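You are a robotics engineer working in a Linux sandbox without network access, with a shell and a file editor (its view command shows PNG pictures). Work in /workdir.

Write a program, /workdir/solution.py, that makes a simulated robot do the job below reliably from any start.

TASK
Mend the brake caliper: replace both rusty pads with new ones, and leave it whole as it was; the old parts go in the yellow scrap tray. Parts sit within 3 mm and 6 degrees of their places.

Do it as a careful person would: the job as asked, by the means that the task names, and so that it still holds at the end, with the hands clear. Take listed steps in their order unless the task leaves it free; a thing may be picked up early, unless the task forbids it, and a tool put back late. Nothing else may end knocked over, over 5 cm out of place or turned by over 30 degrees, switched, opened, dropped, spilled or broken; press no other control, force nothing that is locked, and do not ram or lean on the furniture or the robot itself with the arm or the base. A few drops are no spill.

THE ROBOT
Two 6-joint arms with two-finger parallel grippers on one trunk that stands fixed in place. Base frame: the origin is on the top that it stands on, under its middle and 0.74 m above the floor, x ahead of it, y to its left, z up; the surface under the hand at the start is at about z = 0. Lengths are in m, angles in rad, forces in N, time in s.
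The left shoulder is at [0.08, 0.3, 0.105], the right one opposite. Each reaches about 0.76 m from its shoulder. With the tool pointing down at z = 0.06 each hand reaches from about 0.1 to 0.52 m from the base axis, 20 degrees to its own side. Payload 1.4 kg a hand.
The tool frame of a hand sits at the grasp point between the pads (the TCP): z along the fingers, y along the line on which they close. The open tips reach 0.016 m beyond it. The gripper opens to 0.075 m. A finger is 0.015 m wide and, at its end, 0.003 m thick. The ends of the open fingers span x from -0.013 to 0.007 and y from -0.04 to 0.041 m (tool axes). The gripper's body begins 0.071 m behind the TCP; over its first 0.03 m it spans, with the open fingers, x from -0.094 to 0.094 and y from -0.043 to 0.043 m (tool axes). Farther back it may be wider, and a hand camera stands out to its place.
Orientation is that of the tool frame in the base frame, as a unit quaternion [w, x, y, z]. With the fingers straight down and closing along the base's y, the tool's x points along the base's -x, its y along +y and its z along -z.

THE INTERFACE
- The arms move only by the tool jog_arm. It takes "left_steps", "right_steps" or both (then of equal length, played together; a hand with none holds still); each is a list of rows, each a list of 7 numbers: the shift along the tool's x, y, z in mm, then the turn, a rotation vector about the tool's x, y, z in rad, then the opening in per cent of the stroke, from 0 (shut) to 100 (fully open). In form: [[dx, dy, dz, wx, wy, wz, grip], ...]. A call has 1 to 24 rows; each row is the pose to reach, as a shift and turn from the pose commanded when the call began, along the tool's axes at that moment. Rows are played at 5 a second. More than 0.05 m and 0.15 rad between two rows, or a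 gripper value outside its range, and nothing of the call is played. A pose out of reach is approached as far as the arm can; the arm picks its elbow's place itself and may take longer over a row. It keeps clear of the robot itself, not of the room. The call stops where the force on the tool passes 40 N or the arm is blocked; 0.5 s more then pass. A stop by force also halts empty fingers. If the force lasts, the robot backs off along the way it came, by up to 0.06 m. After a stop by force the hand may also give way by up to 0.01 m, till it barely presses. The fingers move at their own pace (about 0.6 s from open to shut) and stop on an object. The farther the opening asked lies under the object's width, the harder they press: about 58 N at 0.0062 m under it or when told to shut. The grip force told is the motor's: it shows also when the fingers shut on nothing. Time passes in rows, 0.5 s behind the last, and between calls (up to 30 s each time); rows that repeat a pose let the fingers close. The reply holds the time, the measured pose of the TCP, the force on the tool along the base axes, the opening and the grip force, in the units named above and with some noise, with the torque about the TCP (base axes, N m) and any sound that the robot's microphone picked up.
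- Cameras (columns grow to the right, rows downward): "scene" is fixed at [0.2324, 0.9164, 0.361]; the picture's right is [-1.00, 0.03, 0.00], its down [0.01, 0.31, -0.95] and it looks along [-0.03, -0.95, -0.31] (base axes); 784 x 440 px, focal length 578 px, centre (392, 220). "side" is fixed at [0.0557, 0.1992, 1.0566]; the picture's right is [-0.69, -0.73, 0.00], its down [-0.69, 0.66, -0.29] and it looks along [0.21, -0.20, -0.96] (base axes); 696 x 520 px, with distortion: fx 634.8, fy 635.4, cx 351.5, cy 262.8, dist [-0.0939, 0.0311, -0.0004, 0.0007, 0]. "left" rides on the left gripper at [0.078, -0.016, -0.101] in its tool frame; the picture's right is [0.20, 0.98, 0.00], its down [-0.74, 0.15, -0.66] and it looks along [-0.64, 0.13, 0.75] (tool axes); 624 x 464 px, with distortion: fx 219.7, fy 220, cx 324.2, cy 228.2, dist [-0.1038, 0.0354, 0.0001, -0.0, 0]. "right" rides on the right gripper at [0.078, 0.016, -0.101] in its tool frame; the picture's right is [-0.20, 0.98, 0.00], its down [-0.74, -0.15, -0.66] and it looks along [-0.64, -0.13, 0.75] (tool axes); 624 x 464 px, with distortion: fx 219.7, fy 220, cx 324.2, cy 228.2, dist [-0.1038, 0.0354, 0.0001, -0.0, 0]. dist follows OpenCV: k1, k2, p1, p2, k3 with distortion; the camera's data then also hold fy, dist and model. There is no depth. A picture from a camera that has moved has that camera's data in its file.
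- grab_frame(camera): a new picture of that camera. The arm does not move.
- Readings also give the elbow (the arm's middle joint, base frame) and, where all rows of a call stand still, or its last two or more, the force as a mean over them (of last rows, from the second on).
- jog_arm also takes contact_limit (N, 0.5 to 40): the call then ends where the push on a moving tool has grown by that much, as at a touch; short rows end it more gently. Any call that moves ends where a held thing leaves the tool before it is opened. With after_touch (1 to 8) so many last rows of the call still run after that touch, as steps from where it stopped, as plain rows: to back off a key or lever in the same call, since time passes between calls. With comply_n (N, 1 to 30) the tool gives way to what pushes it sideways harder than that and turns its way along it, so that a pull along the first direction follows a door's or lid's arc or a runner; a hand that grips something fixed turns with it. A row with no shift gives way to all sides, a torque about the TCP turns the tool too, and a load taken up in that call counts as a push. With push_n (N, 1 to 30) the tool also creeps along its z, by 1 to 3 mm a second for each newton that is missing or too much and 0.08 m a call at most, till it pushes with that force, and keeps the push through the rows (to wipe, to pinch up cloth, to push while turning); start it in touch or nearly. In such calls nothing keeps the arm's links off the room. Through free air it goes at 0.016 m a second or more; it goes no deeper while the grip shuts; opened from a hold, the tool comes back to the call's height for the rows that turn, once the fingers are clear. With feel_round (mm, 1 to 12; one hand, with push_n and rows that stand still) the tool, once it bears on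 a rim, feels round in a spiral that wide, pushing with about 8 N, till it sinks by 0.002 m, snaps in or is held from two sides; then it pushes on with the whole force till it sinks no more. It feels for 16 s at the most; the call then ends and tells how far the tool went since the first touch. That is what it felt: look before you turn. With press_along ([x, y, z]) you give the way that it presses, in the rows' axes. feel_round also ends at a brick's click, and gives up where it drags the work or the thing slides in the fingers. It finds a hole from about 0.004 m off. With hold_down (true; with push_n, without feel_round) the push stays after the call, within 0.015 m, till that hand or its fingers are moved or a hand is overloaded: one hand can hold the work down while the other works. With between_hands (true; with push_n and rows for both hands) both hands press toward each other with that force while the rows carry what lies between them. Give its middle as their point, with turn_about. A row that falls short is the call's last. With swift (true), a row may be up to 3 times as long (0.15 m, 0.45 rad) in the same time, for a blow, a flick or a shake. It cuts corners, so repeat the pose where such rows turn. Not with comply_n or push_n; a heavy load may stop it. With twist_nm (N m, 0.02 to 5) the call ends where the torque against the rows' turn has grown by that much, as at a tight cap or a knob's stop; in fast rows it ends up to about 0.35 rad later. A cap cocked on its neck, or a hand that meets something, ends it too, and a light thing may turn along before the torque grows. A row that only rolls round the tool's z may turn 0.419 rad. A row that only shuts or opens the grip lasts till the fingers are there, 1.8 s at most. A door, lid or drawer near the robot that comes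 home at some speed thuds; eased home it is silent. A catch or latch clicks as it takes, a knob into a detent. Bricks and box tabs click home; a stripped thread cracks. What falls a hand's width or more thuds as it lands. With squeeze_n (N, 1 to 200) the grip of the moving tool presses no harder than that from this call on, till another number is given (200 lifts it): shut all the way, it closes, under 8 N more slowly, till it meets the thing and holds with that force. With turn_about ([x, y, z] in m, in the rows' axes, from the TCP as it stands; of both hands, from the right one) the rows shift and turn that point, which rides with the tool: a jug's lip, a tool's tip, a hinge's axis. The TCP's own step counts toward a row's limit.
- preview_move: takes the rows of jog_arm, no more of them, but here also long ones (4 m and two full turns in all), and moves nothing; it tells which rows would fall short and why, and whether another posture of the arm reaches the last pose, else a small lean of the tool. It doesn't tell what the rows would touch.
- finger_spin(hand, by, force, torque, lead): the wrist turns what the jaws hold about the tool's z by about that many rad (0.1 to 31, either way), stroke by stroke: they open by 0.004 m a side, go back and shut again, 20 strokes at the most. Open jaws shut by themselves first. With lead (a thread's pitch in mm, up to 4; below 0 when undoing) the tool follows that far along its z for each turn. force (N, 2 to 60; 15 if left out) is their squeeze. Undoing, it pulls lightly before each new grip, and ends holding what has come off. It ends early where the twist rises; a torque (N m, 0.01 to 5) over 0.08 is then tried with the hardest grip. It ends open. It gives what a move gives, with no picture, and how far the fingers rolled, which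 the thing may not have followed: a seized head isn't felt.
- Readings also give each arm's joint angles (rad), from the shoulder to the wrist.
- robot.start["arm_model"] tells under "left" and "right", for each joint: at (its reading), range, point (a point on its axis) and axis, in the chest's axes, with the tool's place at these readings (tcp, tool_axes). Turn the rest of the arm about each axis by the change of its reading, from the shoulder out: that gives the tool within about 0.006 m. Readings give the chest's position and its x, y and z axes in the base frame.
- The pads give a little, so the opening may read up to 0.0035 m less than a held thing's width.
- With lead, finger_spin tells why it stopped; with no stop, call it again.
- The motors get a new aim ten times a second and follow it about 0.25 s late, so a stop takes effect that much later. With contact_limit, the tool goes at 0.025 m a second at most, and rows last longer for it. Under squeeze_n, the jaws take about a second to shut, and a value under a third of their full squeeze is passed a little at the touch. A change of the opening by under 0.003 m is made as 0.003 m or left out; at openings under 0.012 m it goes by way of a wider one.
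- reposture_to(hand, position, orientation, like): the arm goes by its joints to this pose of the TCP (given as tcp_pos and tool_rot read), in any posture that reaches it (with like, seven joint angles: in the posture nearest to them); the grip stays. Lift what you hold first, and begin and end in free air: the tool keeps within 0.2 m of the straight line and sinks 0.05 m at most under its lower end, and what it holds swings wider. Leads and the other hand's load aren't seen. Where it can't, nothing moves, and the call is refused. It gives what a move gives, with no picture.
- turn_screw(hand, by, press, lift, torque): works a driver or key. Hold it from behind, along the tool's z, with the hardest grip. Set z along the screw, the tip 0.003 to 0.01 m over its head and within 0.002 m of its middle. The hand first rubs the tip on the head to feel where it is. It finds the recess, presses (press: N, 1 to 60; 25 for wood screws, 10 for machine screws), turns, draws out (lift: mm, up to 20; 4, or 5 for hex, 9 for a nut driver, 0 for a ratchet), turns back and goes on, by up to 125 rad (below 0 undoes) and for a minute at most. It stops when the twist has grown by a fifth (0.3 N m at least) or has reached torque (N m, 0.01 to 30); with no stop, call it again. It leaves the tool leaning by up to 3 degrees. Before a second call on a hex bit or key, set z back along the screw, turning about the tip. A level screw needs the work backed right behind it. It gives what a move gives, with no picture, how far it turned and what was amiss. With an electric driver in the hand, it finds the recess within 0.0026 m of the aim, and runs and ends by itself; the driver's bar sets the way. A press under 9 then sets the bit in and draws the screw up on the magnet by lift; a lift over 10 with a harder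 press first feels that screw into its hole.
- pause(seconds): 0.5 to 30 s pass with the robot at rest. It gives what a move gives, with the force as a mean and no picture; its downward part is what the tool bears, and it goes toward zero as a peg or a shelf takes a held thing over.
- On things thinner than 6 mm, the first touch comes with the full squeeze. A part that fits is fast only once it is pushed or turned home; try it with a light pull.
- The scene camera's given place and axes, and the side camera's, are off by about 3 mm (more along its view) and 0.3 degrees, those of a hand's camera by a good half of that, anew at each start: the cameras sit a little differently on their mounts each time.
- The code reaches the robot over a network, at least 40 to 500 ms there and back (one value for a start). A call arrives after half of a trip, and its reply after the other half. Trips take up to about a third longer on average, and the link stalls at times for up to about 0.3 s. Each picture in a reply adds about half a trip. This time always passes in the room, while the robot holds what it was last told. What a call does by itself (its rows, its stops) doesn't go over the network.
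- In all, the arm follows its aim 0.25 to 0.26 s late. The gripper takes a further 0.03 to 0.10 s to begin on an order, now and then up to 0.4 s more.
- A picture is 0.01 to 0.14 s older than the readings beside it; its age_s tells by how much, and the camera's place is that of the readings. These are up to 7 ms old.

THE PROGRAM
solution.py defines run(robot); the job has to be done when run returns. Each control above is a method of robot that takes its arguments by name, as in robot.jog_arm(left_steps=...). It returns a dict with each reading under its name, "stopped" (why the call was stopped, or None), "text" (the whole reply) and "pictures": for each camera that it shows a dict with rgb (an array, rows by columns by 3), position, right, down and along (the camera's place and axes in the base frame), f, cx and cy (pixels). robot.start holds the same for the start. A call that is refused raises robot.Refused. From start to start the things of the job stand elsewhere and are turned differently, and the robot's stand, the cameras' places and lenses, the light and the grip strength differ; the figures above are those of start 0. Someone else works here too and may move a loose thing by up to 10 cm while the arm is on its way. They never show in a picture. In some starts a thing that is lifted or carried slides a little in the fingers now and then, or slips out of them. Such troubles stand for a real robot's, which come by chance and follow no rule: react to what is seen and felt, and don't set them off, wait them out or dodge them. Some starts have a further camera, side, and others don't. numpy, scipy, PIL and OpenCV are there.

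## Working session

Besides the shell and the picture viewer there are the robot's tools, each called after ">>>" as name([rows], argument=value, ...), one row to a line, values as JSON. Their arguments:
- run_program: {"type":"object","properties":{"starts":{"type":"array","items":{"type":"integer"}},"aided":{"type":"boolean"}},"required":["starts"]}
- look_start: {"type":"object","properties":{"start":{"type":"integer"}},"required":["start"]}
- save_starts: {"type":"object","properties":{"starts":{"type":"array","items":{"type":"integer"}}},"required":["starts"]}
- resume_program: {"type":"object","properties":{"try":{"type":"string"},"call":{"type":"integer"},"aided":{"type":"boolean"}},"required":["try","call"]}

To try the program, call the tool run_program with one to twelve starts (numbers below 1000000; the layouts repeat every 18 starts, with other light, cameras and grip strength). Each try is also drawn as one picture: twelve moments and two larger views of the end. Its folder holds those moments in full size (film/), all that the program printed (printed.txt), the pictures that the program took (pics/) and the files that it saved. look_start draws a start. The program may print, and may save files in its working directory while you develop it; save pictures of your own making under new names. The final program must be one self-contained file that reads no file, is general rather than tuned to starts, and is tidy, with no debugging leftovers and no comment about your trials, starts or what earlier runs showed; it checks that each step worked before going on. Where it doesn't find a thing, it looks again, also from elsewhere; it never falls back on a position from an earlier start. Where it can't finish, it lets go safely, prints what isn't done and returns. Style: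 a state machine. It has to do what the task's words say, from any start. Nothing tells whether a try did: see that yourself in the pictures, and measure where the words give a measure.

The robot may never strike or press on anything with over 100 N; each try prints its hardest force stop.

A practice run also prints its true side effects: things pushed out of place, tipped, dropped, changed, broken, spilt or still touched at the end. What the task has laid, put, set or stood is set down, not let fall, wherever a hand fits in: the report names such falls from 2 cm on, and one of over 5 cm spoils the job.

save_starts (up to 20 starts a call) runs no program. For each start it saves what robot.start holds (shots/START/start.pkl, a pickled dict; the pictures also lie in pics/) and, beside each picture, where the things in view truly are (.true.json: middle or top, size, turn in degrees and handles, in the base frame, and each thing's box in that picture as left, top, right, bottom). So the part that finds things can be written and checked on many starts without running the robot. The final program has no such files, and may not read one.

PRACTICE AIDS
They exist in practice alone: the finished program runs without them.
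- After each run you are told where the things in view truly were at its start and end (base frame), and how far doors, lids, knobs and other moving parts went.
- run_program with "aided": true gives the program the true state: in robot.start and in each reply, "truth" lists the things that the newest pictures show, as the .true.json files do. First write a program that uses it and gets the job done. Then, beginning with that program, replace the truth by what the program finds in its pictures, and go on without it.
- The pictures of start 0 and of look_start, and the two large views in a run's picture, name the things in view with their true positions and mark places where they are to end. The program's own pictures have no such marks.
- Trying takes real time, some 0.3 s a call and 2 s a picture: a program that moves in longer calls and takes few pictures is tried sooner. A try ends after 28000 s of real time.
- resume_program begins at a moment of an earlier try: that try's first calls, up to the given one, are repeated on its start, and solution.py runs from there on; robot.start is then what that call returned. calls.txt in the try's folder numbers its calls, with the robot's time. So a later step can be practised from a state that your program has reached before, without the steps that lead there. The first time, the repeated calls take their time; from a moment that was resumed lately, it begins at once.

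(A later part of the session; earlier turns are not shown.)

```bash
cd /workdir && wc -l src/*.py && cat src/f_job.py
```

```text
   92 src/a_geometry.py
  176 src/b_shapes.py
  245 src/c_vision.py
  274 src/d_arm.py
  302 src/e_world.py
  574 src/f_job.py
   38 src/z_debug.py
 1701 total
# --------------------------------------------------------------------------- the job

TILT = 30                         # of the left hand at the caliper
TOUCH = (-2, 0, 10)               # where the fingers take a thing, in the tool frame
PARKED = 70.5                     # how far a pin is drawn to clear the pads and still hang in its lug
HARDEST = 24                      # newtons on a pin
FOOTPRINT = 42                    # radius of the bare table that a part is set down on
FAIR = 6                          # the ease that is good enough
PATIENCE = 32                     # grasps and troubles before the job is given up

Grip = namedtuple('Grip', 'arm pose opening width squeeze')


def head_grip(arm, tilt):
    """The fingers on two flats of a pin's head; the steeper they stand, the farther from the lug."""
    return Grip(arm, tool_at((1.2 + .15 * tilt, 0, 0), 0, tilt, (-1.5, 0, 8)), 30, 13.5, 200)


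def bar_grip(arm, heading, tilt):
    """The fingers on the ends of the spring's bar, as deep as the table allows."""
    return Grip(arm, tool_at((0, 0, 12.5), heading, tilt, (-1, 0, 7.5)), 64, 50, 20)


def plate_grip(arm, heading, tilt=TILT):
    """The fingers on both faces of a pad's back plate, under its notch."""
    return Grip(arm, tool_at((2.5, 0, 58), heading, tilt, TOUCH), 24, 5, 200)


def side_grip(arm, heading, tilt):
    """The fingers on both sides of a pad: on the plate if they come from its back, else on the lining."""
    from_back = (heading == 0) == (tilt > 0)
    return Grip(arm, tool_at((3 if from_back else 14, 0, 32), heading, tilt, TOUCH), STROKE, 64, 200)


def end_grip(arm, from_back, heading):
    """The fingers square to a pad, on the top and the foot of its plate or of its lining."""
    face = at(3, 0, 31.5, pitch=-90) if from_back else at(14, 0, 21, pitch=90)
    return Grip(arm, face @ tool_at((0, 0, 0), heading, 0, TOUCH), STROKE, 63 if from_back else 42, 200)


def takes(grip, frames):
    """Whether a grip is meant for a part in these poses: the wide ones are for lying pads, the others for the rest."""
    return (grip.opening == STROKE) == ((frames[..., 2, 2] < .7) & (abs(frames[..., 2, 0]) > .7))


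def pin_in_lug(side, drawn):
    """The pose of a pin that is drawn so far, drooping once it is out of the far lug, and the point it hangs by."""
    lug = at(x=27 + max(drawn, 0))
    return PIN_SEATS[side] @ at(x=-drawn) @ lug @ at(pitch=-3 * (drawn > 50)) @ inverse(lug), lug


class Job:
    """The state machine. Each state does one step, checks it, and returns the next state."""

    def __init__(self, robot):
        belief = Belief()
        self.left, self.right = self.arms = [Arm(robot, side, belief) for side in ('left', 'right')]
        self.bench = Bench(belief)
        add = self.bench.add
        self.caliper = caliper = add('caliper', CALIPER, RED)
        self.tray, self.holder = add('tray', TRAY, YELLOW), add('holder', HOLDER, DARK)
        self.spring = add('spring', SPRING, STEEL, 'seated', IN_SLOT, caliper, SPRING_SEAT)
        self.pins = {side: add('pin', PIN, YELLOW, 'seated', IN_LUG, caliper, PIN_SEATS[side]) for side in SIGNS}
        self.old_pads = {side: add('old pad', OLD_PAD, RUST, 'seated', IN_SLOT, caliper, PAD_SEATS[side])
                         for side in SIGNS}
        self.new_pads = {side: add('new pad', NEW_PAD, BLUE, 'holder', IN_SLOT, self.holder, HOLDER_SEATS[side])
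                         for side in SIGNS}
        self.part = self.side = self.goal = None    # the part at hand, its side of the caliper, where it is to go
        self.grip = self.spots = None               # how it is held, and where it may be set down on its way
        self.tried = []                             # the grips tried since the last one that held
        self.patience = self.patience_at_grasp = PATIENCE

    # ---- looking

    def make_way(self, arm):
        """Take the other arm out of this one's way."""
        other = self.right if arm is self.left else self.left
        if distance(other.pose, other.away) > 50:
            other.travel(other.away)

    def go(self, arm, goal):
        self.make_way(arm)
        arm.travel(goal, CARRY if arm.load and self.part is not self.spring else CRUISE)

    def reaches(self, arm, goal):
        self.make_way(arm)
        return arm.reaches(goal)

    def seats(self, thing):
        """The places made for a thing, to which it may have gone back."""
        if thing.body is PIN:
            return [('ajar', IN_LUG, self.caliper, *pin_in_lug(self.side, drawn)) for drawn in range(0, 81, 8)]
        if thing.body is SPRING:
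            return [('ajar', ON_PADS, self.caliper, SPRING_SEAT @ at(0, y, 12 + abs(roll) / 7, roll=roll) @ at(z=-12), at(z=12))
                    for y, roll in [(0, 0)] + [(s * y, s * roll) for s in SIGNS for y in (4, 8) for roll in (1, 10, 18)]]
        if thing is not self.part:
            return []
        seats = [('seated', IN_SLOT, self.caliper, PAD_SEATS[self.side])]
        return seats + [('holder', IN_SLOT, self.holder, HOLDER_SEATS[self.side])] * (thing.body is NEW_PAD)

    def look_at(self, place, size, turn=0, arm=None):
        """Look at a place from an arm's side, or turned from it, and take bearings from the big things in sight."""
        arm = arm or (self.left if place[1] > -40 or self.left.load else self.right)
        heading = np.degrees(np.arctan2(*(place - arm.pivots[0, :2])[::-1])) + turn
        tools = [at(*place, yaw=heading) @ tool_at((10 - 3 * tilt - size / 4, 0, max(z, CARRY * bool(arm.load))), 0, tilt)
                 for tilt, z in ((20, 190), (8, CRUISE), (35, 190))]
        tool = max(tools, key=lambda tool: min(arm.margin(tool), FAIR))
        if self.reaches(arm, tool):
            self.go(arm, tool)
        view = arm.look()
        self.bench.take_bearings(arm, view, (self.caliper, self.tray, self.holder))
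        return arm, view

    def find(self, thing, near):
        """Look for a thing from three sides and then all over the table, with a closer look at what may be it."""
        near = np.array(near, float)
        others = sorted(np.mgrid[190:331:140, -340:461:160].reshape(2, -1).T, key=lambda p: np.hypot(*(near - p)))
        turns = np.roll((0, -45, 45), len(self.tried))
        for place, turn in [(near, turn) for turn in turns] + [(place, 0) for place in others]:
            for _ in range(2):
                arm, view = self.look_at(place, thing.body.radius, turn)
                guesses = self.bench.discover(arm, view, thing, near)
                if self.bench.identify(arm, view, thing, self.seats(thing) + guesses):
                    return
                likely = apply(guesses[0].local, thing.body.middle)[:2] if guesses else place
                if np.hypot(*(likely - place)) < 20:
                    break
                place = likely
        thing.is_now('lost', ON_TABLE, None, at(*near))
        raise Trouble(f'the {thing.name} is not to be found')

    def locate(self, thing, near):
        """Find a big thing, and get a full view of it."""
        self.find(thing, near)
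        if np.hypot(*(thing.pose[:2, 3] - near)) > 60:
            self.look_at(thing.pose[:2, 3], thing.body.radius)

    def see(self, arm, thing, good=.4):
        """Look at a thing afresh, and at what it rests in; what is not there any more counts as lost."""
        view, base = arm.look(), thing.parent or thing
        if base is not self.caliper:
            self.bench.take_bearings(arm, view, [self.caliper])
        if not self.bench.track(arm, view, base):
            missing = base
        elif thing is not base and not self.bench.sight(arm, view, thing, good):
            missing = thing
        else:
            return
        if missing is not self.caliper:
            missing.lose()
        raise Trouble(f'the {missing.name} is not where it was')

    def see_held(self, target=None):
        """Look at how the part sits in the fingers, and at where it is to go."""
        arm = self.grip.arm
        view = arm.look()
        if not self.bench.follow(arm, view, self.part):
            raise Trouble(f'the {self.part.name} is not in the fingers as it was')
        log('    in hand', show(offset(inverse(self.part.pivot) @ self.grip.pose @ self.part.local @ self.part.pivot, np.eye(4))), round(arm.width, 1))  #D
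        if target and not self.bench.track(arm, view, target):
            if target is not self.caliper:
                target.lose()
            raise Trouble(f'the {target.name} is not where it was')
        return view

    # ---- planning

    def misses(self, grip):
        return sum(other.arm is grip.arm and np.allclose(other.pose, grip.pose) for other in self.tried)

    def first_to_reach(self, grips, frames):
        """The first of the grips that can easily hold the part at all of these poses, or else the last."""
        return next((grip for grip in grips[:-1] if grip.arm.margin(np.array(frames) @ grip.pose).min() > FAIR
                     and self.misses(grip) < 2 and self.reaches(grip.arm, frames[-1] @ grip.pose)), grips[-1])

    def grips(self):
        """The grips with which the part at hand can be put in its place, the usual one first, and all its grips."""
        if self.part.body is PIN:
            stroke = [self.caliper.pose @ PIN_SEATS[self.side] @ end for end in (at(), at(x=-PARKED - 12, pitch=-6))]
            return [self.first_to_reach([head_grip(self.left, tilt) for tilt in (30, 22, 15, 8)], stroke)], []
        if self.part.body is SPRING:
            way_in = [self.caliper.pose @ SPRING_SEAT @ at(z=z) for z in (60, 0)]
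            return ([self.first_to_reach([bar_grip(self.left, -90, tilt) for tilt in (15, 22, 30)], way_in)],
                    [bar_grip(*how) for how in itertools.product(self.arms, (-90, 90), (10, 25))])
        every = [plate_grip(*how) for how in itertools.product(self.arms, (-90, 90), range(0, 41, 10))]
        every += [side_grip(*how) for how in itertools.product(self.arms, (0, 180), (-80, -55, -45, 45, 60, 100))]
        every += [end_grip(*how) for how in itertools.product(self.arms, (True, False), (-90, 90))]
        final = [plate_grip(self.left, 90 * self.side)]
        return final + [grip for grip in every if grip.arm is self.left and self.part.body is OLD_PAD], every

    def plan_stopover(self, now, final, every):
        """The best of the grips now for putting the part where a final grip can take it, and the spots for that.

        Where no grip leads there easily, those spots count too, for less, from which further grips do.
        """
        part, ease = self.part, self.bench.ease
        spots, room = self.bench.free_spots(part, FOOTPRINT, self.caliper.pose[0, 3] + 40)

        def narrowed(grip, worth):
            return np.minimum(worth, ease(part, grip, spots, worth > 0))

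        worth = narrowed(final[0], room * takes(final[0], spots))
        for stopovers in range(3):
            if stopovers:
                onward = [np.minimum(room, .7 * narrowed(other, worth).max()) * takes(other, spots) for other in every]
                worth = np.max([worth] + [narrowed(*pair) for pair in zip(every, onward)], axis=0)
            plans = [(grip, first, narrowed(grip, worth)) for grip, first in now]
            grip, first, best = max(plans, key=lambda plan: min(plan[1], plan[2].max()) + .01 * plan[2].max())
            if min(first, best.max()) > min(FAIR, .9 * max(first for _, first in now)):
                break
        score = (12 * np.log(best.clip(.1, 2.5 * FAIR)) + 4 * (best > FAIR + 1) + .1 * room.clip(max=40)
                 - .02 * np.linalg.norm(spots[:, :3, 3] - part.pose[:3, 3], axis=1))
        log('stopover', grip.arm.side, first, best.max(), stopovers, best[score.argmax()], room[score.argmax()])  #D
        return grip, [spots[k] for k in np.argsort(-score) if best[k] > max(min(best.max(), FAIR) / 2, 0)]

    # ---- handling

    def grasp(self, grip):
        """Come down on the part, looking on the way, and shut the fingers on it."""
        arm, part = grip.arm, self.part
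        heights = (30, 0) if part.parent is self.caliper else (85, 30, 0)
        for loose in (part, part.parent):
            if loose not in (None, self.caliper):
                loose.doubt()
        arm.opening = grip.opening
        self.tried.append(grip)
        self.go(arm, at(z=heights[0]) @ part.pose @ grip.pose)
        for height in heights:
            if height < heights[0]:
                arm.glide(at(z=height + 22) @ part.pose @ grip.pose, at(z=height) @ part.pose @ grip.pose)
            self.see(arm, part, .3)
            arm.settle(at(z=height) @ part.pose @ grip.pose, .7 + height / 15)
        if distance(arm.pose, part.pose @ grip.pose) > 4:
            raise Trouble(f'the hand does not get down to the {part.name}')
        arm.set_opening(0, squeeze_n=grip.squeeze)
        log('grasp', part.name, arm.width, show(offset(arm.pose, part.pose @ grip.pose)))  #D
        if abs(arm.width - grip.width) > 3 + .06 * grip.width:
            self.let_go(arm, grip.opening)
            raise Trouble(f'the fingers missed the {part.name}')
        plumb = at(*TOUCH, pitch=np.degrees(np.arctan2(-arm.pose[2, 0], -arm.pose[2, 2])))
        part.is_now('held', IN_FINGERS, arm, inverse(grip.pose), grip.pose @ plumb)
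        self.grip, self.tried, arm.load = grip, [], arm.width
        self.patience_at_grasp = self.patience = self.patience - 1

    def lower(self, goal, beyond, step=9):
        """Lower the part to the goal and beyond, till it bears; returns how far above the goal it stays."""
        arm, part = self.grip.arm, self.part
        height = reached = part.pose[2, 3] - goal[2, 3]
        while height > -beyond and reached - height < 3.5:
            height = max(height - np.clip(height - 3, 2.5, step), -beyond)
            arm.glide(at(z=height) @ goal @ inverse(part.local))
            *aside, reached = part.pose[:3, 3] - goal[:3, 3]
            arm.trim[:2] -= .5 * np.clip(aside, -2, 2)
            log('  lower', round(height), show(offset(part.pose, goal)), arm.reply[arm.side + '_force'])  #D
        return reached

    @staticmethod
    def let_go(arm, opening):
        """Take the pressure off, open the fingers and go up."""
        arm.load = None
        arm.glide(arm.pose)
        arm.set_opening(opening)
        arm.glide(at(z=35) @ arm.pose)

    def tool_for(self, frame):
        """The tool pose that brings the held part to a pose in the caliper's frame."""
        return self.caliper.pose @ frame @ inverse(self.part.local)

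    def bring_in(self, way_in):
        """Carry the part over the caliper, and look at both at each pose of the way in."""
        arm, first = self.left, self.tool_for(way_in[0])
        if distance(arm.pose, first) > 40:
            self.go(arm, first)
< truncated lines 283-293 >
...pin_tool(self, drawn):
        return self.tool_for(PIN_SEATS[self.side] @ at(x=-drawn))

    def slide_pin(self, target, hardest):
        """Slide the held pin along its holes, pressing as hard as that takes; returns whether it clicked home."""
        arm, force, clicked = self.grip.arm, 0., False
        sign = np.sign(target - self.drawn())
        direction = -sign * self.caliper.pose[:3, 0]
        for _ in range(60):
            goal = self.drawn() + sign * min(5, sign * (target - self.drawn()))
            arm.glide(self.pin_tool(goal), force=force * direction)
            lag = sign * (goal - self.drawn())
            log(f'  slide {goal:.0f} F{force:.1f}', show(offset(arm.pose, self.pin_tool(goal))), arm.reply[arm.side + '_force'], arm.heard, true_pin(self, self.side))  #D
            if sign * (target - self.drawn()) < 1 or (force >= hardest and lag > 1) or clicked:
                break
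            clicked = bool(arm.heard) and goal < 4
            force = 0 if lag < -4 else np.clip(force + lag / arm.give(direction), 0, hardest)
        arm.glide(self.pin_tool(self.drawn() - .3 * sign * force))
        return clicked

    def release_pin(self, least, most):
        """Let go of the pin, and see that it is drawn as far as it should be."""
        self.unload()
        self.see(self.grip.arm, self.part)
        log('released', self.drawn(), true_pin(self, self.side))  #D
        if not least < self.drawn() < most:
            raise Trouble(f'the pin is not {self.goal} as it should be')
        self.part.place = self.goal

    # ---- states

    def survey(self):
        """Find the cameras' places on the hands, then the caliper, the tray and the holder."""
        for arm in self.arms:
            for heading in (0, 40, -40):
                arm.travel(tool_at((280, 300 * arm.sign, 150), heading, 8))
                if arm.calibrate(arm.look()):
                    break
        self.locate(self.caliper, (290, 100))
        self.locate(self.tray, (260, 300))
        self.look_at(self.caliper.pose[:2, 3], CALIPER.radius, arm=self.right)
        self.locate(self.holder, (250, -170))
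        return self.choose

    def steps(self):
        """The steps that count now, in their order: the parts, where they are to go, and the state that puts them."""
        refit = any(pad.place != 'seated' for pad in self.new_pads.values())
        spring = {0: self.spring}
        return ([(self.pins, 'parked', self.park_pin)] * (refit or self.spring.place != 'seated')
                + [(spring, 'table', self.set_down)] * refit
                + [(self.old_pads, 'tray', self.lay_in_tray), (self.new_pads, 'seated', self.seat_pad),
                   (spring, 'seated', self.seat_spring), (self.pins, 'seated', self.press_pin)])

    def choose(self):
        """Go on with the first step that is still to do; but repeated trouble in one hold ends that hold."""
        if self.part and self.part.place == 'held' and self.patience <= max(self.patience_at_grasp - 2, 0):
            return self.unload if self.patience > self.patience_at_grasp - 4 else self.put_down_here
        if self.patience <= 0:
            return self.withdraw
        if not self.caliper.known:
            return self.survey
        for parts, self.goal, put in self.steps():
            for self.side, self.part in parts.items():
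                if self.part.place == 'held':
                    return put if self.spots is None else self.set_down
                if self.part.place != self.goal:
                    return self.take if self.part.known else self.look_for
        return self.withdraw

    def look_for(self):
        """Find the part at hand, or what it stands in. The spring is taken to be as little turned as can be."""
        thing = self.part if self.part.place == 'lost' else self.part.parent
        before = thing.pose
        self.find(thing, before[:2, 3] if thing.left_at is None else thing.left_at)
        if thing is self.spring and thing.parent is None and before[:2, 0] @ thing.pose[:2, 0] < 0:
            thing.local = thing.local @ at(yaw=180)
        if thing.body is OLD_PAD and self.bench.lies_in(thing, self.tray):
            thing.is_now('tray', LYING, self.tray, inverse(self.tray.pose) @ thing.pose)
        log('found', thing.name, thing.place, show(offset(thing.pose, np.eye(4))), true_things(self, TRUE_NAMES[thing.name]))  #D
        return self.choose

    def take(self):
        """Pick the part up: as it is needed if that can be done, else for a stopover on the table."""
        part, (final, every) = self.part, self.grips()
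        in_caliper = part.parent is self.caliper
        rated = [(grip, self.bench.ease(part, grip, part.pose[None], takes(grip, part.pose))[0]
                  / max(self.misses(grip), 1) ** 2) for grip in final + every]
        rated = [(final[0], EASY)] if in_caliper else [entry for entry in rated if entry[1] > 0]
        while rated:
            direct = [entry for entry in rated if entry[1] >= FAIR and any(entry[0] is grip for grip in final)]
            if direct and self.goal != 'table':
                grip, self.spots = max(direct, key=lambda entry: entry[1])[0], None
            else:
                grip, self.spots = self.plan_stopover(rated, final, every)
            if in_caliper or self.reaches(grip.arm, part.pose @ grip.pose):
                break
            rated = [entry for entry in rated if entry[0] is not grip]
        else:
            part.lose()
            raise Trouble(f'there is no way to take the {part.name}')
        self.grasp(grip)
        if part.body is not PIN:
            height = 76 if in_caliper and part is not self.spring else 28
            grip.arm.glide(*(at(z=height * k / 3) @ grip.arm.pose for k in (1, 2, 3)))
            self.see_held()
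        return self.choose

    def park_pin(self):
        for hardest in (HARDEST, 4, 4, 4):
            self.slide_pin(PARKED, hardest)
            self.see_held(self.caliper)
            self.grip.arm.settle(self.pin_tool(self.drawn()))
            log('drawn', self.drawn(), true_pin(self, self.side))  #D
            if abs(self.drawn() - PARKED) < 1.5:
                break
        self.release_pin(PARKED - 3, PARKED + 5)
        return self.choose

    def press_pin(self):
        """Press the pin home; where it jams on the way, draw it back and line it up anew."""
        for _ in range(3):
            self.grip.arm.settle(self.pin_tool(self.drawn()))
            clicked = self.slide_pin(-15, HARDEST)
            if clicked or self.drawn() < 3:
                break
            self.slide_pin(min(self.drawn() + 12, PARKED), HARDEST)
            self.see_held(self.caliper)
        self.release_pin(-5, 5 if clicked else 3.5)
        return self.choose

    def set_down(self):
        """Put the part on the first of its spots that shows bare table."""
        arm, part = self.grip.arm, self.part
        while self.spots:
            spot = self.spots.pop(0)
            under = at(*apply(spot, part.body.middle)[:2], yaw=yaw_of(spot))
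            log('spot', under[:2, 3], yaw_of(spot), spot[2, 2])  #D
            if not self.reaches(arm, spot @ inverse(part.local)):
                self.spots = [other for other in self.spots if distance(spot, other) + 2 * angle(spot, other) > 50]
                continue
            self.go(arm, at(z=45) @ spot @ inverse(part.local))
            view = arm.look()
            self.bench.follow(arm, view, part)
            if self.bench.is_bare(arm, view, under[:3, 3], FOOTPRINT):
                arm.settle(at(z=40) @ spot @ inverse(part.local), 1)
                self.lower(spot, 14, 12)
                slack = ON_TABLE if part is self.spring else STANDING if spot[2, 2] > .9 else LYING
                part.is_now('table', slack, None, spot, inverse(spot) @ under)
                self.let_go(arm, self.grip.opening + 2)
                self.see(arm, part)
                return self.choose
            self.spots = [other for other in self.spots if distance(spot, other) > FOOTPRINT]
        raise Trouble(f'there is no room for the {part.name}')

    def lay_in_tray(self):
        """Put the pad's foot on the tray's floor, leaning far over, so that it lies down as the fingers leave."""
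        arm, pad, tray = self.left, self.part, self.tray
        if tray.known:
            self.go(arm, tool_at((*tray.pose[:2, 3] + (10, -20), 185), -60, 15))
            tray.doubt()
            self.see_held(tray)
        else:
            self.find(tray, tray.pose[:2, 3])
        other = self.old_pads[-self.side]
        taken = (inverse(tray.pose) @ other.pose @ at(*pad.body.middle))[1, 3] if other.place == 'tray' else -self.side
        options = []
        for x, y, yaw, way, lean in itertools.product((-20, 0, 20), (30, 45), range(0, 360, 15), SIGNS, (45, 60, 90)):
            foot = at(x, -np.sign(taken) * y, 4, yaw=yaw) @ at(x=-25 * way)
            options.append([foot @ at(pitch=way * degrees) @ at(x=-15 * (way > 0)) for degrees in (lean, 90)])
        options = np.array(options)
        held, frames = self.grip._replace(pose=inverse(pad.local)), tray.pose @ options[:, 0]
        ease = np.minimum(self.bench.ease(pad, held, frames),
                          self.bench.gaps(pad, held, frames @ held.pose @ at(z=-35)))
        score = ease.clip(max=2 * FAIR) - 6 * options[:, 0, 2, 2] + .1 * abs(options[:, 0, 1, 3])
        for leaning, flat in options[[k for k in np.argsort(-score) if ease[k] > 0]]:
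            if self.reaches(arm, tray.pose @ leaning @ inverse(pad.local)):
                break
        else:
            raise Trouble('the hand cannot get into the tray')
        log('tray', ease.max(), leaning[2, 2])  #D
        self.go(arm, at(z=45) @ tray.pose @ leaning @ inverse(pad.local))
        self.see_held(tray)
        arm.glide(at(z=20) @ tray.pose @ leaning @ inverse(pad.local))
        arm.settle(at(z=20) @ tray.pose @ leaning @ inverse(pad.local), 1)
        self.lower(tray.pose @ leaning, 14)
        pad.is_now('released', LYING, tray, flat @ at(z=-8), at(*pad.body.middle, pitch=90))
        arm.load = None
        arm.set_opening(self.grip.opening + 6)
        arm.glide(arm.pose @ at(z=-35), at(z=40) @ arm.pose @ at(z=-35))
        view = arm.look()
        self.bench.track(arm, view, tray)
        log('laid', true_things(self, 'rusty pad'))  #D
        if self.bench.track(arm, view, pad) and self.bench.lies_in(pad, tray):
            pad.place = 'tray'
        else:
            pad.lose()
        return self.choose

    def seat_pad(self):
        """Bring the pad's foot into the pocket clear of the wall, then along the wall past the disc and down."""
        arm, pad, seat = self.left, self.part, PAD_SEATS[self.side]
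        self.bring_in([seat @ at(x=4, z=z) for z in (76, 58, 53)])
        for x, y in ((4, 0), (5, 2.3), (5, -2.3), (4, 4.5), (4, -4.5)):
            arm.settle(self.tool_for(seat @ at(x, y, 53)))
            if self.lower(self.caliper.pose @ seat @ at(x, y, 42), 0, 3) < 2.5:
                arm.glide(self.tool_for(seat @ at(-2.5, y, 42.5)))
                if all(self.lower(self.caliper.pose @ seat @ at(out, y, z), 6 * (z == 0), step) < 3
                       for out, z, step in ((-1.5, 35, 3), (0, 0, 9))):
                    break
            arm.glide(self.tool_for(seat @ at(1, y, 48)), self.tool_for(seat @ at(x, y, 53)))
            log('CAUGHT', x, y)  #D
        else:
            arm.glide(self.tool_for(seat @ at(x=2, z=76)))
            pad.doubt()
            raise Trouble('the new pad does not go in')
        pad.is_now('released', IN_SLOT, self.caliper, seat)
        self.let_go(arm, 20)
        self.see(arm, pad)
        pad.place = 'seated'
        log('fitted', show(offset(pad.local, seat)), true_things(self, 'new blue pad'))  #D
        return self.choose

    def seat_spring(self):
        arm, spring = self.left, self.spring
        self.bring_in([SPRING_SEAT @ at(z=z) for z in (28, 10)])
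        self.lower(self.caliper.pose @ SPRING_SEAT, 6)
        spring.is_now('ajar', ON_PADS, self.caliper, SPRING_SEAT, at(z=12))
        self.let_go(arm, 62)
        self.see(arm, spring)
        self.go(arm, self.caliper.pose @ tool_at((-20, 0, 140), 0, 15))
        self.see(arm, spring)
        error = offset(spring.local, SPRING_SEAT)
        log('spring', show(error), true_things(self, 'pad spring'))  #D
        if np.linalg.norm(error[:3]) > 2.3 or np.degrees(np.linalg.norm(error[3:])) > 4.5:
            raise Trouble('the spring does not lie in the notches')
        spring.place = 'seated'
        return self.choose

    def regroup(self):
        """After a trouble: what has left the fingers unseen counts as lost, and the empty hands go up."""
        for arm in self.arms:
            if self.part and (self.part.place == 'released' or self.part.parent is arm and not arm.load):
                self.part.lose()
            if not arm.load and arm.pose[2, 3] < CRUISE:
                arm.glide(at(z=20) @ arm.pose)
        return self.choose

    def unload(self):
        """Let go safely: leave a pin in its lug, and put anything else on the table."""
        part = self.part
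        if part.body is PIN:
            part.is_now('ajar', IN_LUG, self.caliper, *pin_in_lug(self.side, self.drawn()))
            self.let_go(self.grip.arm, self.grip.opening)
            return self.choose
        held = self.grip._replace(pose=inverse(part.local))
        self.spots = self.plan_stopover([(held, EASY)], *self.grips())[1]
        self.spots = self.spots or self.plan_stopover([(held, EASY)], [held], [])[1]
        return self.set_down

    def put_down_here(self):
        """Where no spot will do, lower the part onto whatever is under it."""
        part = self.part
        self.lower(at(z=-apply(part.pose, part.body.corners)[:, 2].min()) @ part.pose, 14, 12)
        part.lose()
        self.let_go(self.grip.arm, self.grip.opening)
        return self.choose

    def withdraw(self):
        for arm in self.arms:
            self.make_way(arm)
        return self.report

    def report(self):
        undone = [part.name for parts, goal, _ in self.steps()[-4:] for part in parts.values() if part.place != goal]
        print('Not done, as these are not in their places: ' + ', '.join(undone) + '.' if undone else
              'Both pads are replaced, and the caliper is whole again.')


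def run(robot):
    job = Job(robot)
    state = job.survey
    while state:
        log('==', state.__name__, job.part and job.part.name, job.side, LAST['r'].get('clock')) if state != job.choose else save(False)  #D
        try:
            state = state()
        except (Trouble, robot.Refused, np.linalg.LinAlgError) as trouble:
            log('TROUBLE', trouble, true_things(job, TRUE_NAMES[job.part.name]) if job.part else '')  #D
            print(f'Trouble: {trouble}.')
            job.patience -= 1
            state = job.regroup if job.patience > -6 else job.report
    save()  #D
```

```bash
cd /workdir && cat src/d_arm.py && cat mk.sh s.sh o.sh
```

```text
# ------------------------------------------------------------------------------ arms

STROKE = 75.
CRUISE, CARRY = 135, 175    # heights of the tool on its way when it is empty and when it carries something
JOINT_STIFFNESS = np.array([130, 130, 130, 12.5, 12.5, 12.5]) * 1000  # N mm per rad


class Trouble(Exception):
    """A step did not work."""


def falls_short(text, row):
    """Whether the robot's reply names this row among those that it cannot reach."""
    return f' {row} (row ' in text


class Belief:
    """Kalman filter over all that is estimated. Each subject has six numbers and a method to correct them."""

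    def __init__(self):
        self.slots, self.covariance = {}, np.zeros((0, 0))

    def loosen(self, subject, keep, spreads):
        """Keep this share of what is known about a subject, and add fresh doubt."""
        if subject not in self.slots:
            self.slots[subject] = slice(len(self.covariance), len(self.covariance) + 6)
            self.covariance = np.pad(self.covariance, (0, 6))
        slot = self.slots[subject]
        self.covariance[slot] *= np.reshape(keep, (-1, 1))
        self.covariance[:, slot] *= keep
        self.covariance[slot, slot] += np.diag(spreads ** 2)

    def predict(self, dependence):
        """Covariance of a pose that depends on these subjects, and the gain that traces a change back to them."""
        slopes = np.zeros((6, len(self.covariance)))
        for subject, matrix in dependence.items():
            slopes[:, self.slots[subject]] = matrix
        covariance = slopes @ self.covariance @ slopes.T
        return covariance, np.linalg.solve(covariance, slopes @ self.covariance).T

    def correct(self, change):
        for subject, slot in self.slots.items():
            subject.correct(change[slot])

    def sharpen(self, covariance, gain, information):
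        self.covariance -= gain @ (covariance - np.linalg.inv(np.linalg.inv(covariance) + information)) @ gain.T
        self.covariance = (self.covariance + self.covariance.T) / 2


class JointOffsets:
    """By how much the joints truly stand off their readings."""

    def __init__(self, belief, degrees):
        self.angles, self.spreads = np.zeros(6), np.radians(degrees)
        belief.loosen(self, 0, self.spreads)

    def correct(self, change):
        self.angles += change


class Arm:
    """One arm. Its goals and its `pose` are true poses: the joint offsets are allowed for."""

    def __init__(self, robot, side, belief):
        self.robot, self.side, self.belief = robot, side, belief
        model, chest = robot.start['arm_model'][side], np.array(robot.start['chest position'])
        self.used = np.flatnonzero(np.linalg.norm(model['axis'], axis=1) > .5)
        self.rest, self.limits = np.array(model['at'])[self.used], np.array(model['range'])[self.used]
        self.pivots = (np.array(model['point'])[self.used] + chest) * 1000
        self.axes = np.array([model['axis'][k] / np.linalg.norm(model['axis'][k]) for k in self.used])
        self.rest_tool = pose(nearest_rotation(model['tool_axes']), (np.array(model['tcp']) + chest) * 1000)
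        self.wrist = apply(inverse(self.rest_tool), self.pivots[5]
                           + self.axes[5] * (self.axes[5] @ (self.pivots[4] - self.pivots[5])))
        self.sign = sign = 1 if side == 'left' else -1
        self.mount = pose(nearest_rotation([[.2025 * sign, .9793, 0], [-.7388, .1525 * sign, -.6564],
                                            [-.6428, .1332 * sign, .7544]]), (77.7, -16 * sign, -101.4))
        self.away = tool_at((200, 490 * sign, 170), 55 * sign, 20)
        self.lasting, self.play = JointOffsets(belief, [1.5, 1.5, 1.5, 2, 2, 3.5]), JointOffsets(belief, [.3] * 6)
        self.read(robot.start)
        self.command, self.opening, self.trim = self.reading, self.width, np.zeros(6)
        self.joints_at_look = self.joints
        self.load = None    # the opening at which it has gripped something

    def read(self, reply):
        w, x, y, z = reply[self.side + '_tool_rot']
        self.reading = pose(Rotation.from_quat([x, y, z, w]).as_matrix(),
                            np.array(reply[self.side + '_tcp_pos']) * 1000)
        self.joints = np.array(reply[self.side + '_joint angles'])[self.used]
        self.width = reply[self.side + '_grip_width'] * 1000
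        self.heard = str(reply.get('heard') or '')
        self.reply = reply  #D

    @property
    def offsets(self):
        return self.lasting.angles + self.play.angles

    @property
    def pose(self):
        return self.chain(self.joints + self.offsets)[0] @ inverse(self.chain(self.joints)[0]) @ self.reading

    @property
    def camera(self):
        return self.pose @ self.mount

    def chain(self, joints):
        """The tool's pose, and each joint's pivot and axis."""
        frame, pivots, axes = np.eye(4), [], []
        for pivot, axis, change in zip(self.pivots, self.axes, joints - self.rest):
            pivots.append(apply(frame, pivot))
            axes.append(frame[:3, :3] @ axis)
            turned = rotation(axis * change)
            frame = frame @ pose(turned, pivot - turned @ pivot)
        return frame @ self.rest_tool, np.array(pivots), np.array(axes)

    def jacobian(self, joints, point):
        _, pivots, axes = self.chain(joints)
        return np.vstack([np.cross(axes, point - pivots).T, axes.T])

    def posture(self, tools):
        """Joint angles, but for a constant, that bring the tool to one or many poses, or as near as it gets."""
        def in_plane(points):
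            return np.hypot(*(points - self.pivots[0]).T[:2]) - 1j * points.T[2]

        wrist = tools[..., :3, :3] @ self.wrist + tools[..., :3, 3]
        yaw = np.arctan2(*(wrist - self.pivots[0]).T[1::-1])
        x, y, z = (tools[..., 0, :3] + 1j * tools[..., 1, :3]).T * np.exp(-1j * yaw)
        pitch = np.arctan2(-tools[..., 2, 2], z.real)
        shoulder, elbow, knuckle = in_plane(self.pivots[1:4])
        upper, fore = abs(elbow - shoulder), abs(knuckle - elbow)
        rest_wrist = in_plane(apply(self.rest_tool, self.wrist))
        rest_pitch = np.angle(in_plane(self.pivots[5]) - rest_wrist)
        span = in_plane(wrist) - (rest_wrist - knuckle) * np.exp(1j * (pitch - rest_pitch)) - shoulder
        cosine = (abs(span) ** 2 - upper ** 2 - fore ** 2) / (2 * upper * fore)
        bend = np.arccos(cosine.clip(-1, .97))
        lift = np.angle(span) - np.arctan2(fore * np.sin(bend), upper + fore * np.cos(bend))
        return np.stack([-self.sign * yaw, lift, bend, pitch - lift - bend,
                         self.sign * np.arcsin(z.imag), -self.sign * np.arctan2(x.imag, y.imag)], -1)

    def solve(self, tools):
        """True joint angles for one or many tool poses."""
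        return self.rest + self.posture(tools) - self.posture(self.rest_tool)

    def margin(self, tools):
        """Degrees left at these poses to the nearest joint limit, or to a nearly straight elbow."""
        joints = self.solve(tools) - self.offsets
        gaps = np.minimum(joints - self.limits[:, 0], self.limits[:, 1] - joints).min(-1)
        return np.degrees(np.minimum(gaps, joints[..., 2] - .8))

    def wrist_motors(self, tools):
        """Middles of the two motors above the hand, which do not roll with the tool."""
        wrist = tools[:, :3, :3] @ self.wrist + tools[:, :3, 3]
        across = np.cross((0, 0, 1), wrist - self.pivots[0])
        outward = np.cross(tools[:, :3, 2], across)
        ways = np.stack([outward, np.cross(outward, across)], 1)
        return wrist[:, None] + 68 * ways / np.linalg.norm(ways, axis=2, keepdims=True)

    def give(self, direction):
        """Millimetres that the tool gives way for each newton along this direction."""
        arms = direction @ self.jacobian(self.joints, self.reading[:3, 3])[:3]
        return (arms ** 2 / JOINT_STIFFNESS).sum()

    def aim(self, goal, force=(0, 0, 0), leeway=.005):
        """The pose to command so that the tool comes to rest at the goal while it presses with this force.

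        Where a joint is at its limit, the tool leans but keeps its place.
        """
        low, high = (self.limits + (leeway, -leeway)).T + self.offsets
        asked = goal
        for _ in range(5):
            joints = self.solve(asked).clip(low, high)
            asked = at(*(goal - self.chain(joints)[0])[:3, 3]) @ asked
        wind_up = np.asarray(force) @ self.jacobian(joints, goal[:3, 3])[:3] / JOINT_STIFFNESS
        return self.chain((joints + wind_up).clip(low, high) - self.offsets)[0]

    def rows(self, targets):
        """The rows for these poses; their turns run on past half a turn without a jump."""
        rows, turn = [], np.zeros(3)
        for step in inverse(self.command) @ np.array(targets):
            short = turn_of(step)
            long = short * (1 - 2 * np.pi / max(np.linalg.norm(short), 1e-9))
            turn = short if np.linalg.norm(short - turn) <= np.linalg.norm(long - turn) else long
            rows.append([*step[:3, 3].tolist(), *turn.tolist(), float(np.clip(self.opening / STROKE * 100, 0, 100))])
        return {self.side + '_steps': rows}

    def send(self, targets, step=30., turn=.12, **options):
        """Command these poses one after the other, along straight lines."""
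        path, last = [], self.command
        for target in targets:
            way = offset(target, last)
            count = int(max(np.linalg.norm(way[:3]) / step, np.linalg.norm(way[3:]) / turn)) + 1
            path += [nudged(last, way * k / count) for k in range(1, count)] + [target]
            last = target
        for stretch in (path[first:first + 22] for first in range(0, len(path), 22)):
            lead = inverse(self.reading) @ self.command
            reply = self.robot.jog_arm(**self.rows(stretch), **options)
            self.read(reply)
            self.command = (self.reading if reply['stopped'] else
                            self.reading @ lead if falls_short(reply['text'], len(stretch)) else stretch[-1])
            if self.load and (self.width < .8 * self.load - 1 or 'left the tool' in str(reply['stopped'])):
                self.load, self.opening = None, self.load + 14
                raise Trouble(f'something slipped out of the {self.side} hand')
            if reply['stopped']:
                raise Trouble(f'the {self.side} hand was stopped: {reply["stopped"]}')

    def glide(self, *goals, force=(0, 0, 0)):
        """Go slowly and straight through goals nearby."""
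        self.send([nudged(self.aim(goal, force), self.trim) for goal in goals], 12., .06)

    def settle(self, goal, within=.5, tries=3):
        """In free air, work off what the soft joints fall short of the goal."""
        for _ in range(tries):
            miss = offset(goal, self.pose)
            if np.abs(miss[:3]).max() < within and np.abs(miss[3:]).max() < .01 * within + .002:
                break
            wanted = offset(self.command, self.aim(goal)) + .7 * miss
            self.trim = np.clip(wanted, [-8] * 3 + [-.04] * 3, [8] * 3 + [.04] * 3)
            self.glide(goal)

    def route(self, goal, height):
        """Commands that lead up to a height, across, and down to the goal."""
        start, end = (at(z=max(0, height - frame[2, 3])) @ frame for frame in (self.pose, goal))
        first, last = self.solve(start), self.solve(end)
        count = int(max(distance(start, end) / 28, np.abs(last - first).max() / .1)) + 1
        across = [pose(self.chain(first + (last - first) * k)[0][:3, :3], (start + (end - start) * k)[:3, 3])
                  for k in np.linspace(0, 1, count + 1)]
        return [self.aim(frame, leeway=.05) for frame in across] + [self.aim(goal)]

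    def reaches(self, goal):
        """Whether a goal is within reach, and the robot's own body leaves the way to it free."""
        if self.margin(goal) < -2:
            return False
        route = self.route(goal, CRUISE)
        route = route[:-1:len(route) // 23 + 1] + route[-1:]
        text = self.robot.preview_move(**self.rows(route))['text']
        log('preview', self.side, goal[:3, 3].round(), len(route), text[:150]) if 'fall short' in text else 0  #D
        return not falls_short(text, len(route)) and "robot's body" not in text

    def travel(self, goal, height=CRUISE):
        self.trim = np.zeros(6)
        self.send(self.route(goal, height), 32., .14)
        if distance(self.reading, self.command) > 12 or angle(self.reading, self.command) > 4:
            log('RESYNC', self.side, offset(self.reading, self.command))  #D
            self.command = self.reading
            self.glide(goal)

    def set_opening(self, opening, **options):
        self.opening = opening
        self.send([self.command] * 3, **options)

    def look(self):
        """A new picture. The joints' play is the less certain the farther they have turned since the last one."""
        keep = .9 * np.exp(-np.abs(self.joints - self.joints_at_look) / .15)
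        self.play.angles *= keep
        self.belief.loosen(self.play, keep, np.sqrt(1 - keep ** 2) * self.play.spreads)
        self.joints_at_look = self.joints
        return View(self.robot.grab_frame(camera=self.side)['pictures'][self.side])

    def own_parts(self):
        """The hand as its own camera sees it."""
        tool = inverse(self.mount)
        return [(FINGERS[side], tool @ at(y=side * self.width / 2)) for side in SIGNS] + [(PALM, tool)]

    def calibrate(self, view):
        """Find where the camera sits on the hand from the outline of the open fingers."""
        jaws = Body(sum((placed(finger_parts(side, DARK), at(y=side * self.width / 2)) for side in SIGNS), []), 1.5)
        tool = inverse(self.mount)
        covariance = np.diag(in_radians((4, 4, 4, .1, .1, .1)) ** 2)
        result = fit(view, jaws, tool, [(PALM, tool)], tool, covariance, (8, 6, 4, 3, 2, 2, 2))
        log('calibrate', self.side, result.quality, offset(inverse(result.pose), self.mount)[:3])  #D
        if result.quality > .4:
            self.mount = inverse(result.pose)
        return result.quality > .4


cd /workdir
if [ "$1" = final ]; then cat src/[a-y]_*.py | grep -v '#D$' > solution.py; else cat src/[a-z]_*.py > solution.py; fi
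python -m pyflakes solution.py 2>/dev/null; python -c "import ast;ast.parse(open('/workdir/solution.py').read())"
for d in /workdir/runs/$1*; do echo "=== $d"; grep -E "$2^#####|^found|TROUBLE|TEXT|CAUGHT|RESYNC|^cpu|^fitted|^spring" $d/out.txt | uniq | cut -c1-170 | head -${3:-40}; done
cat $(ls -d /workdir/runs/$1* | tail -1)/out.txt
```

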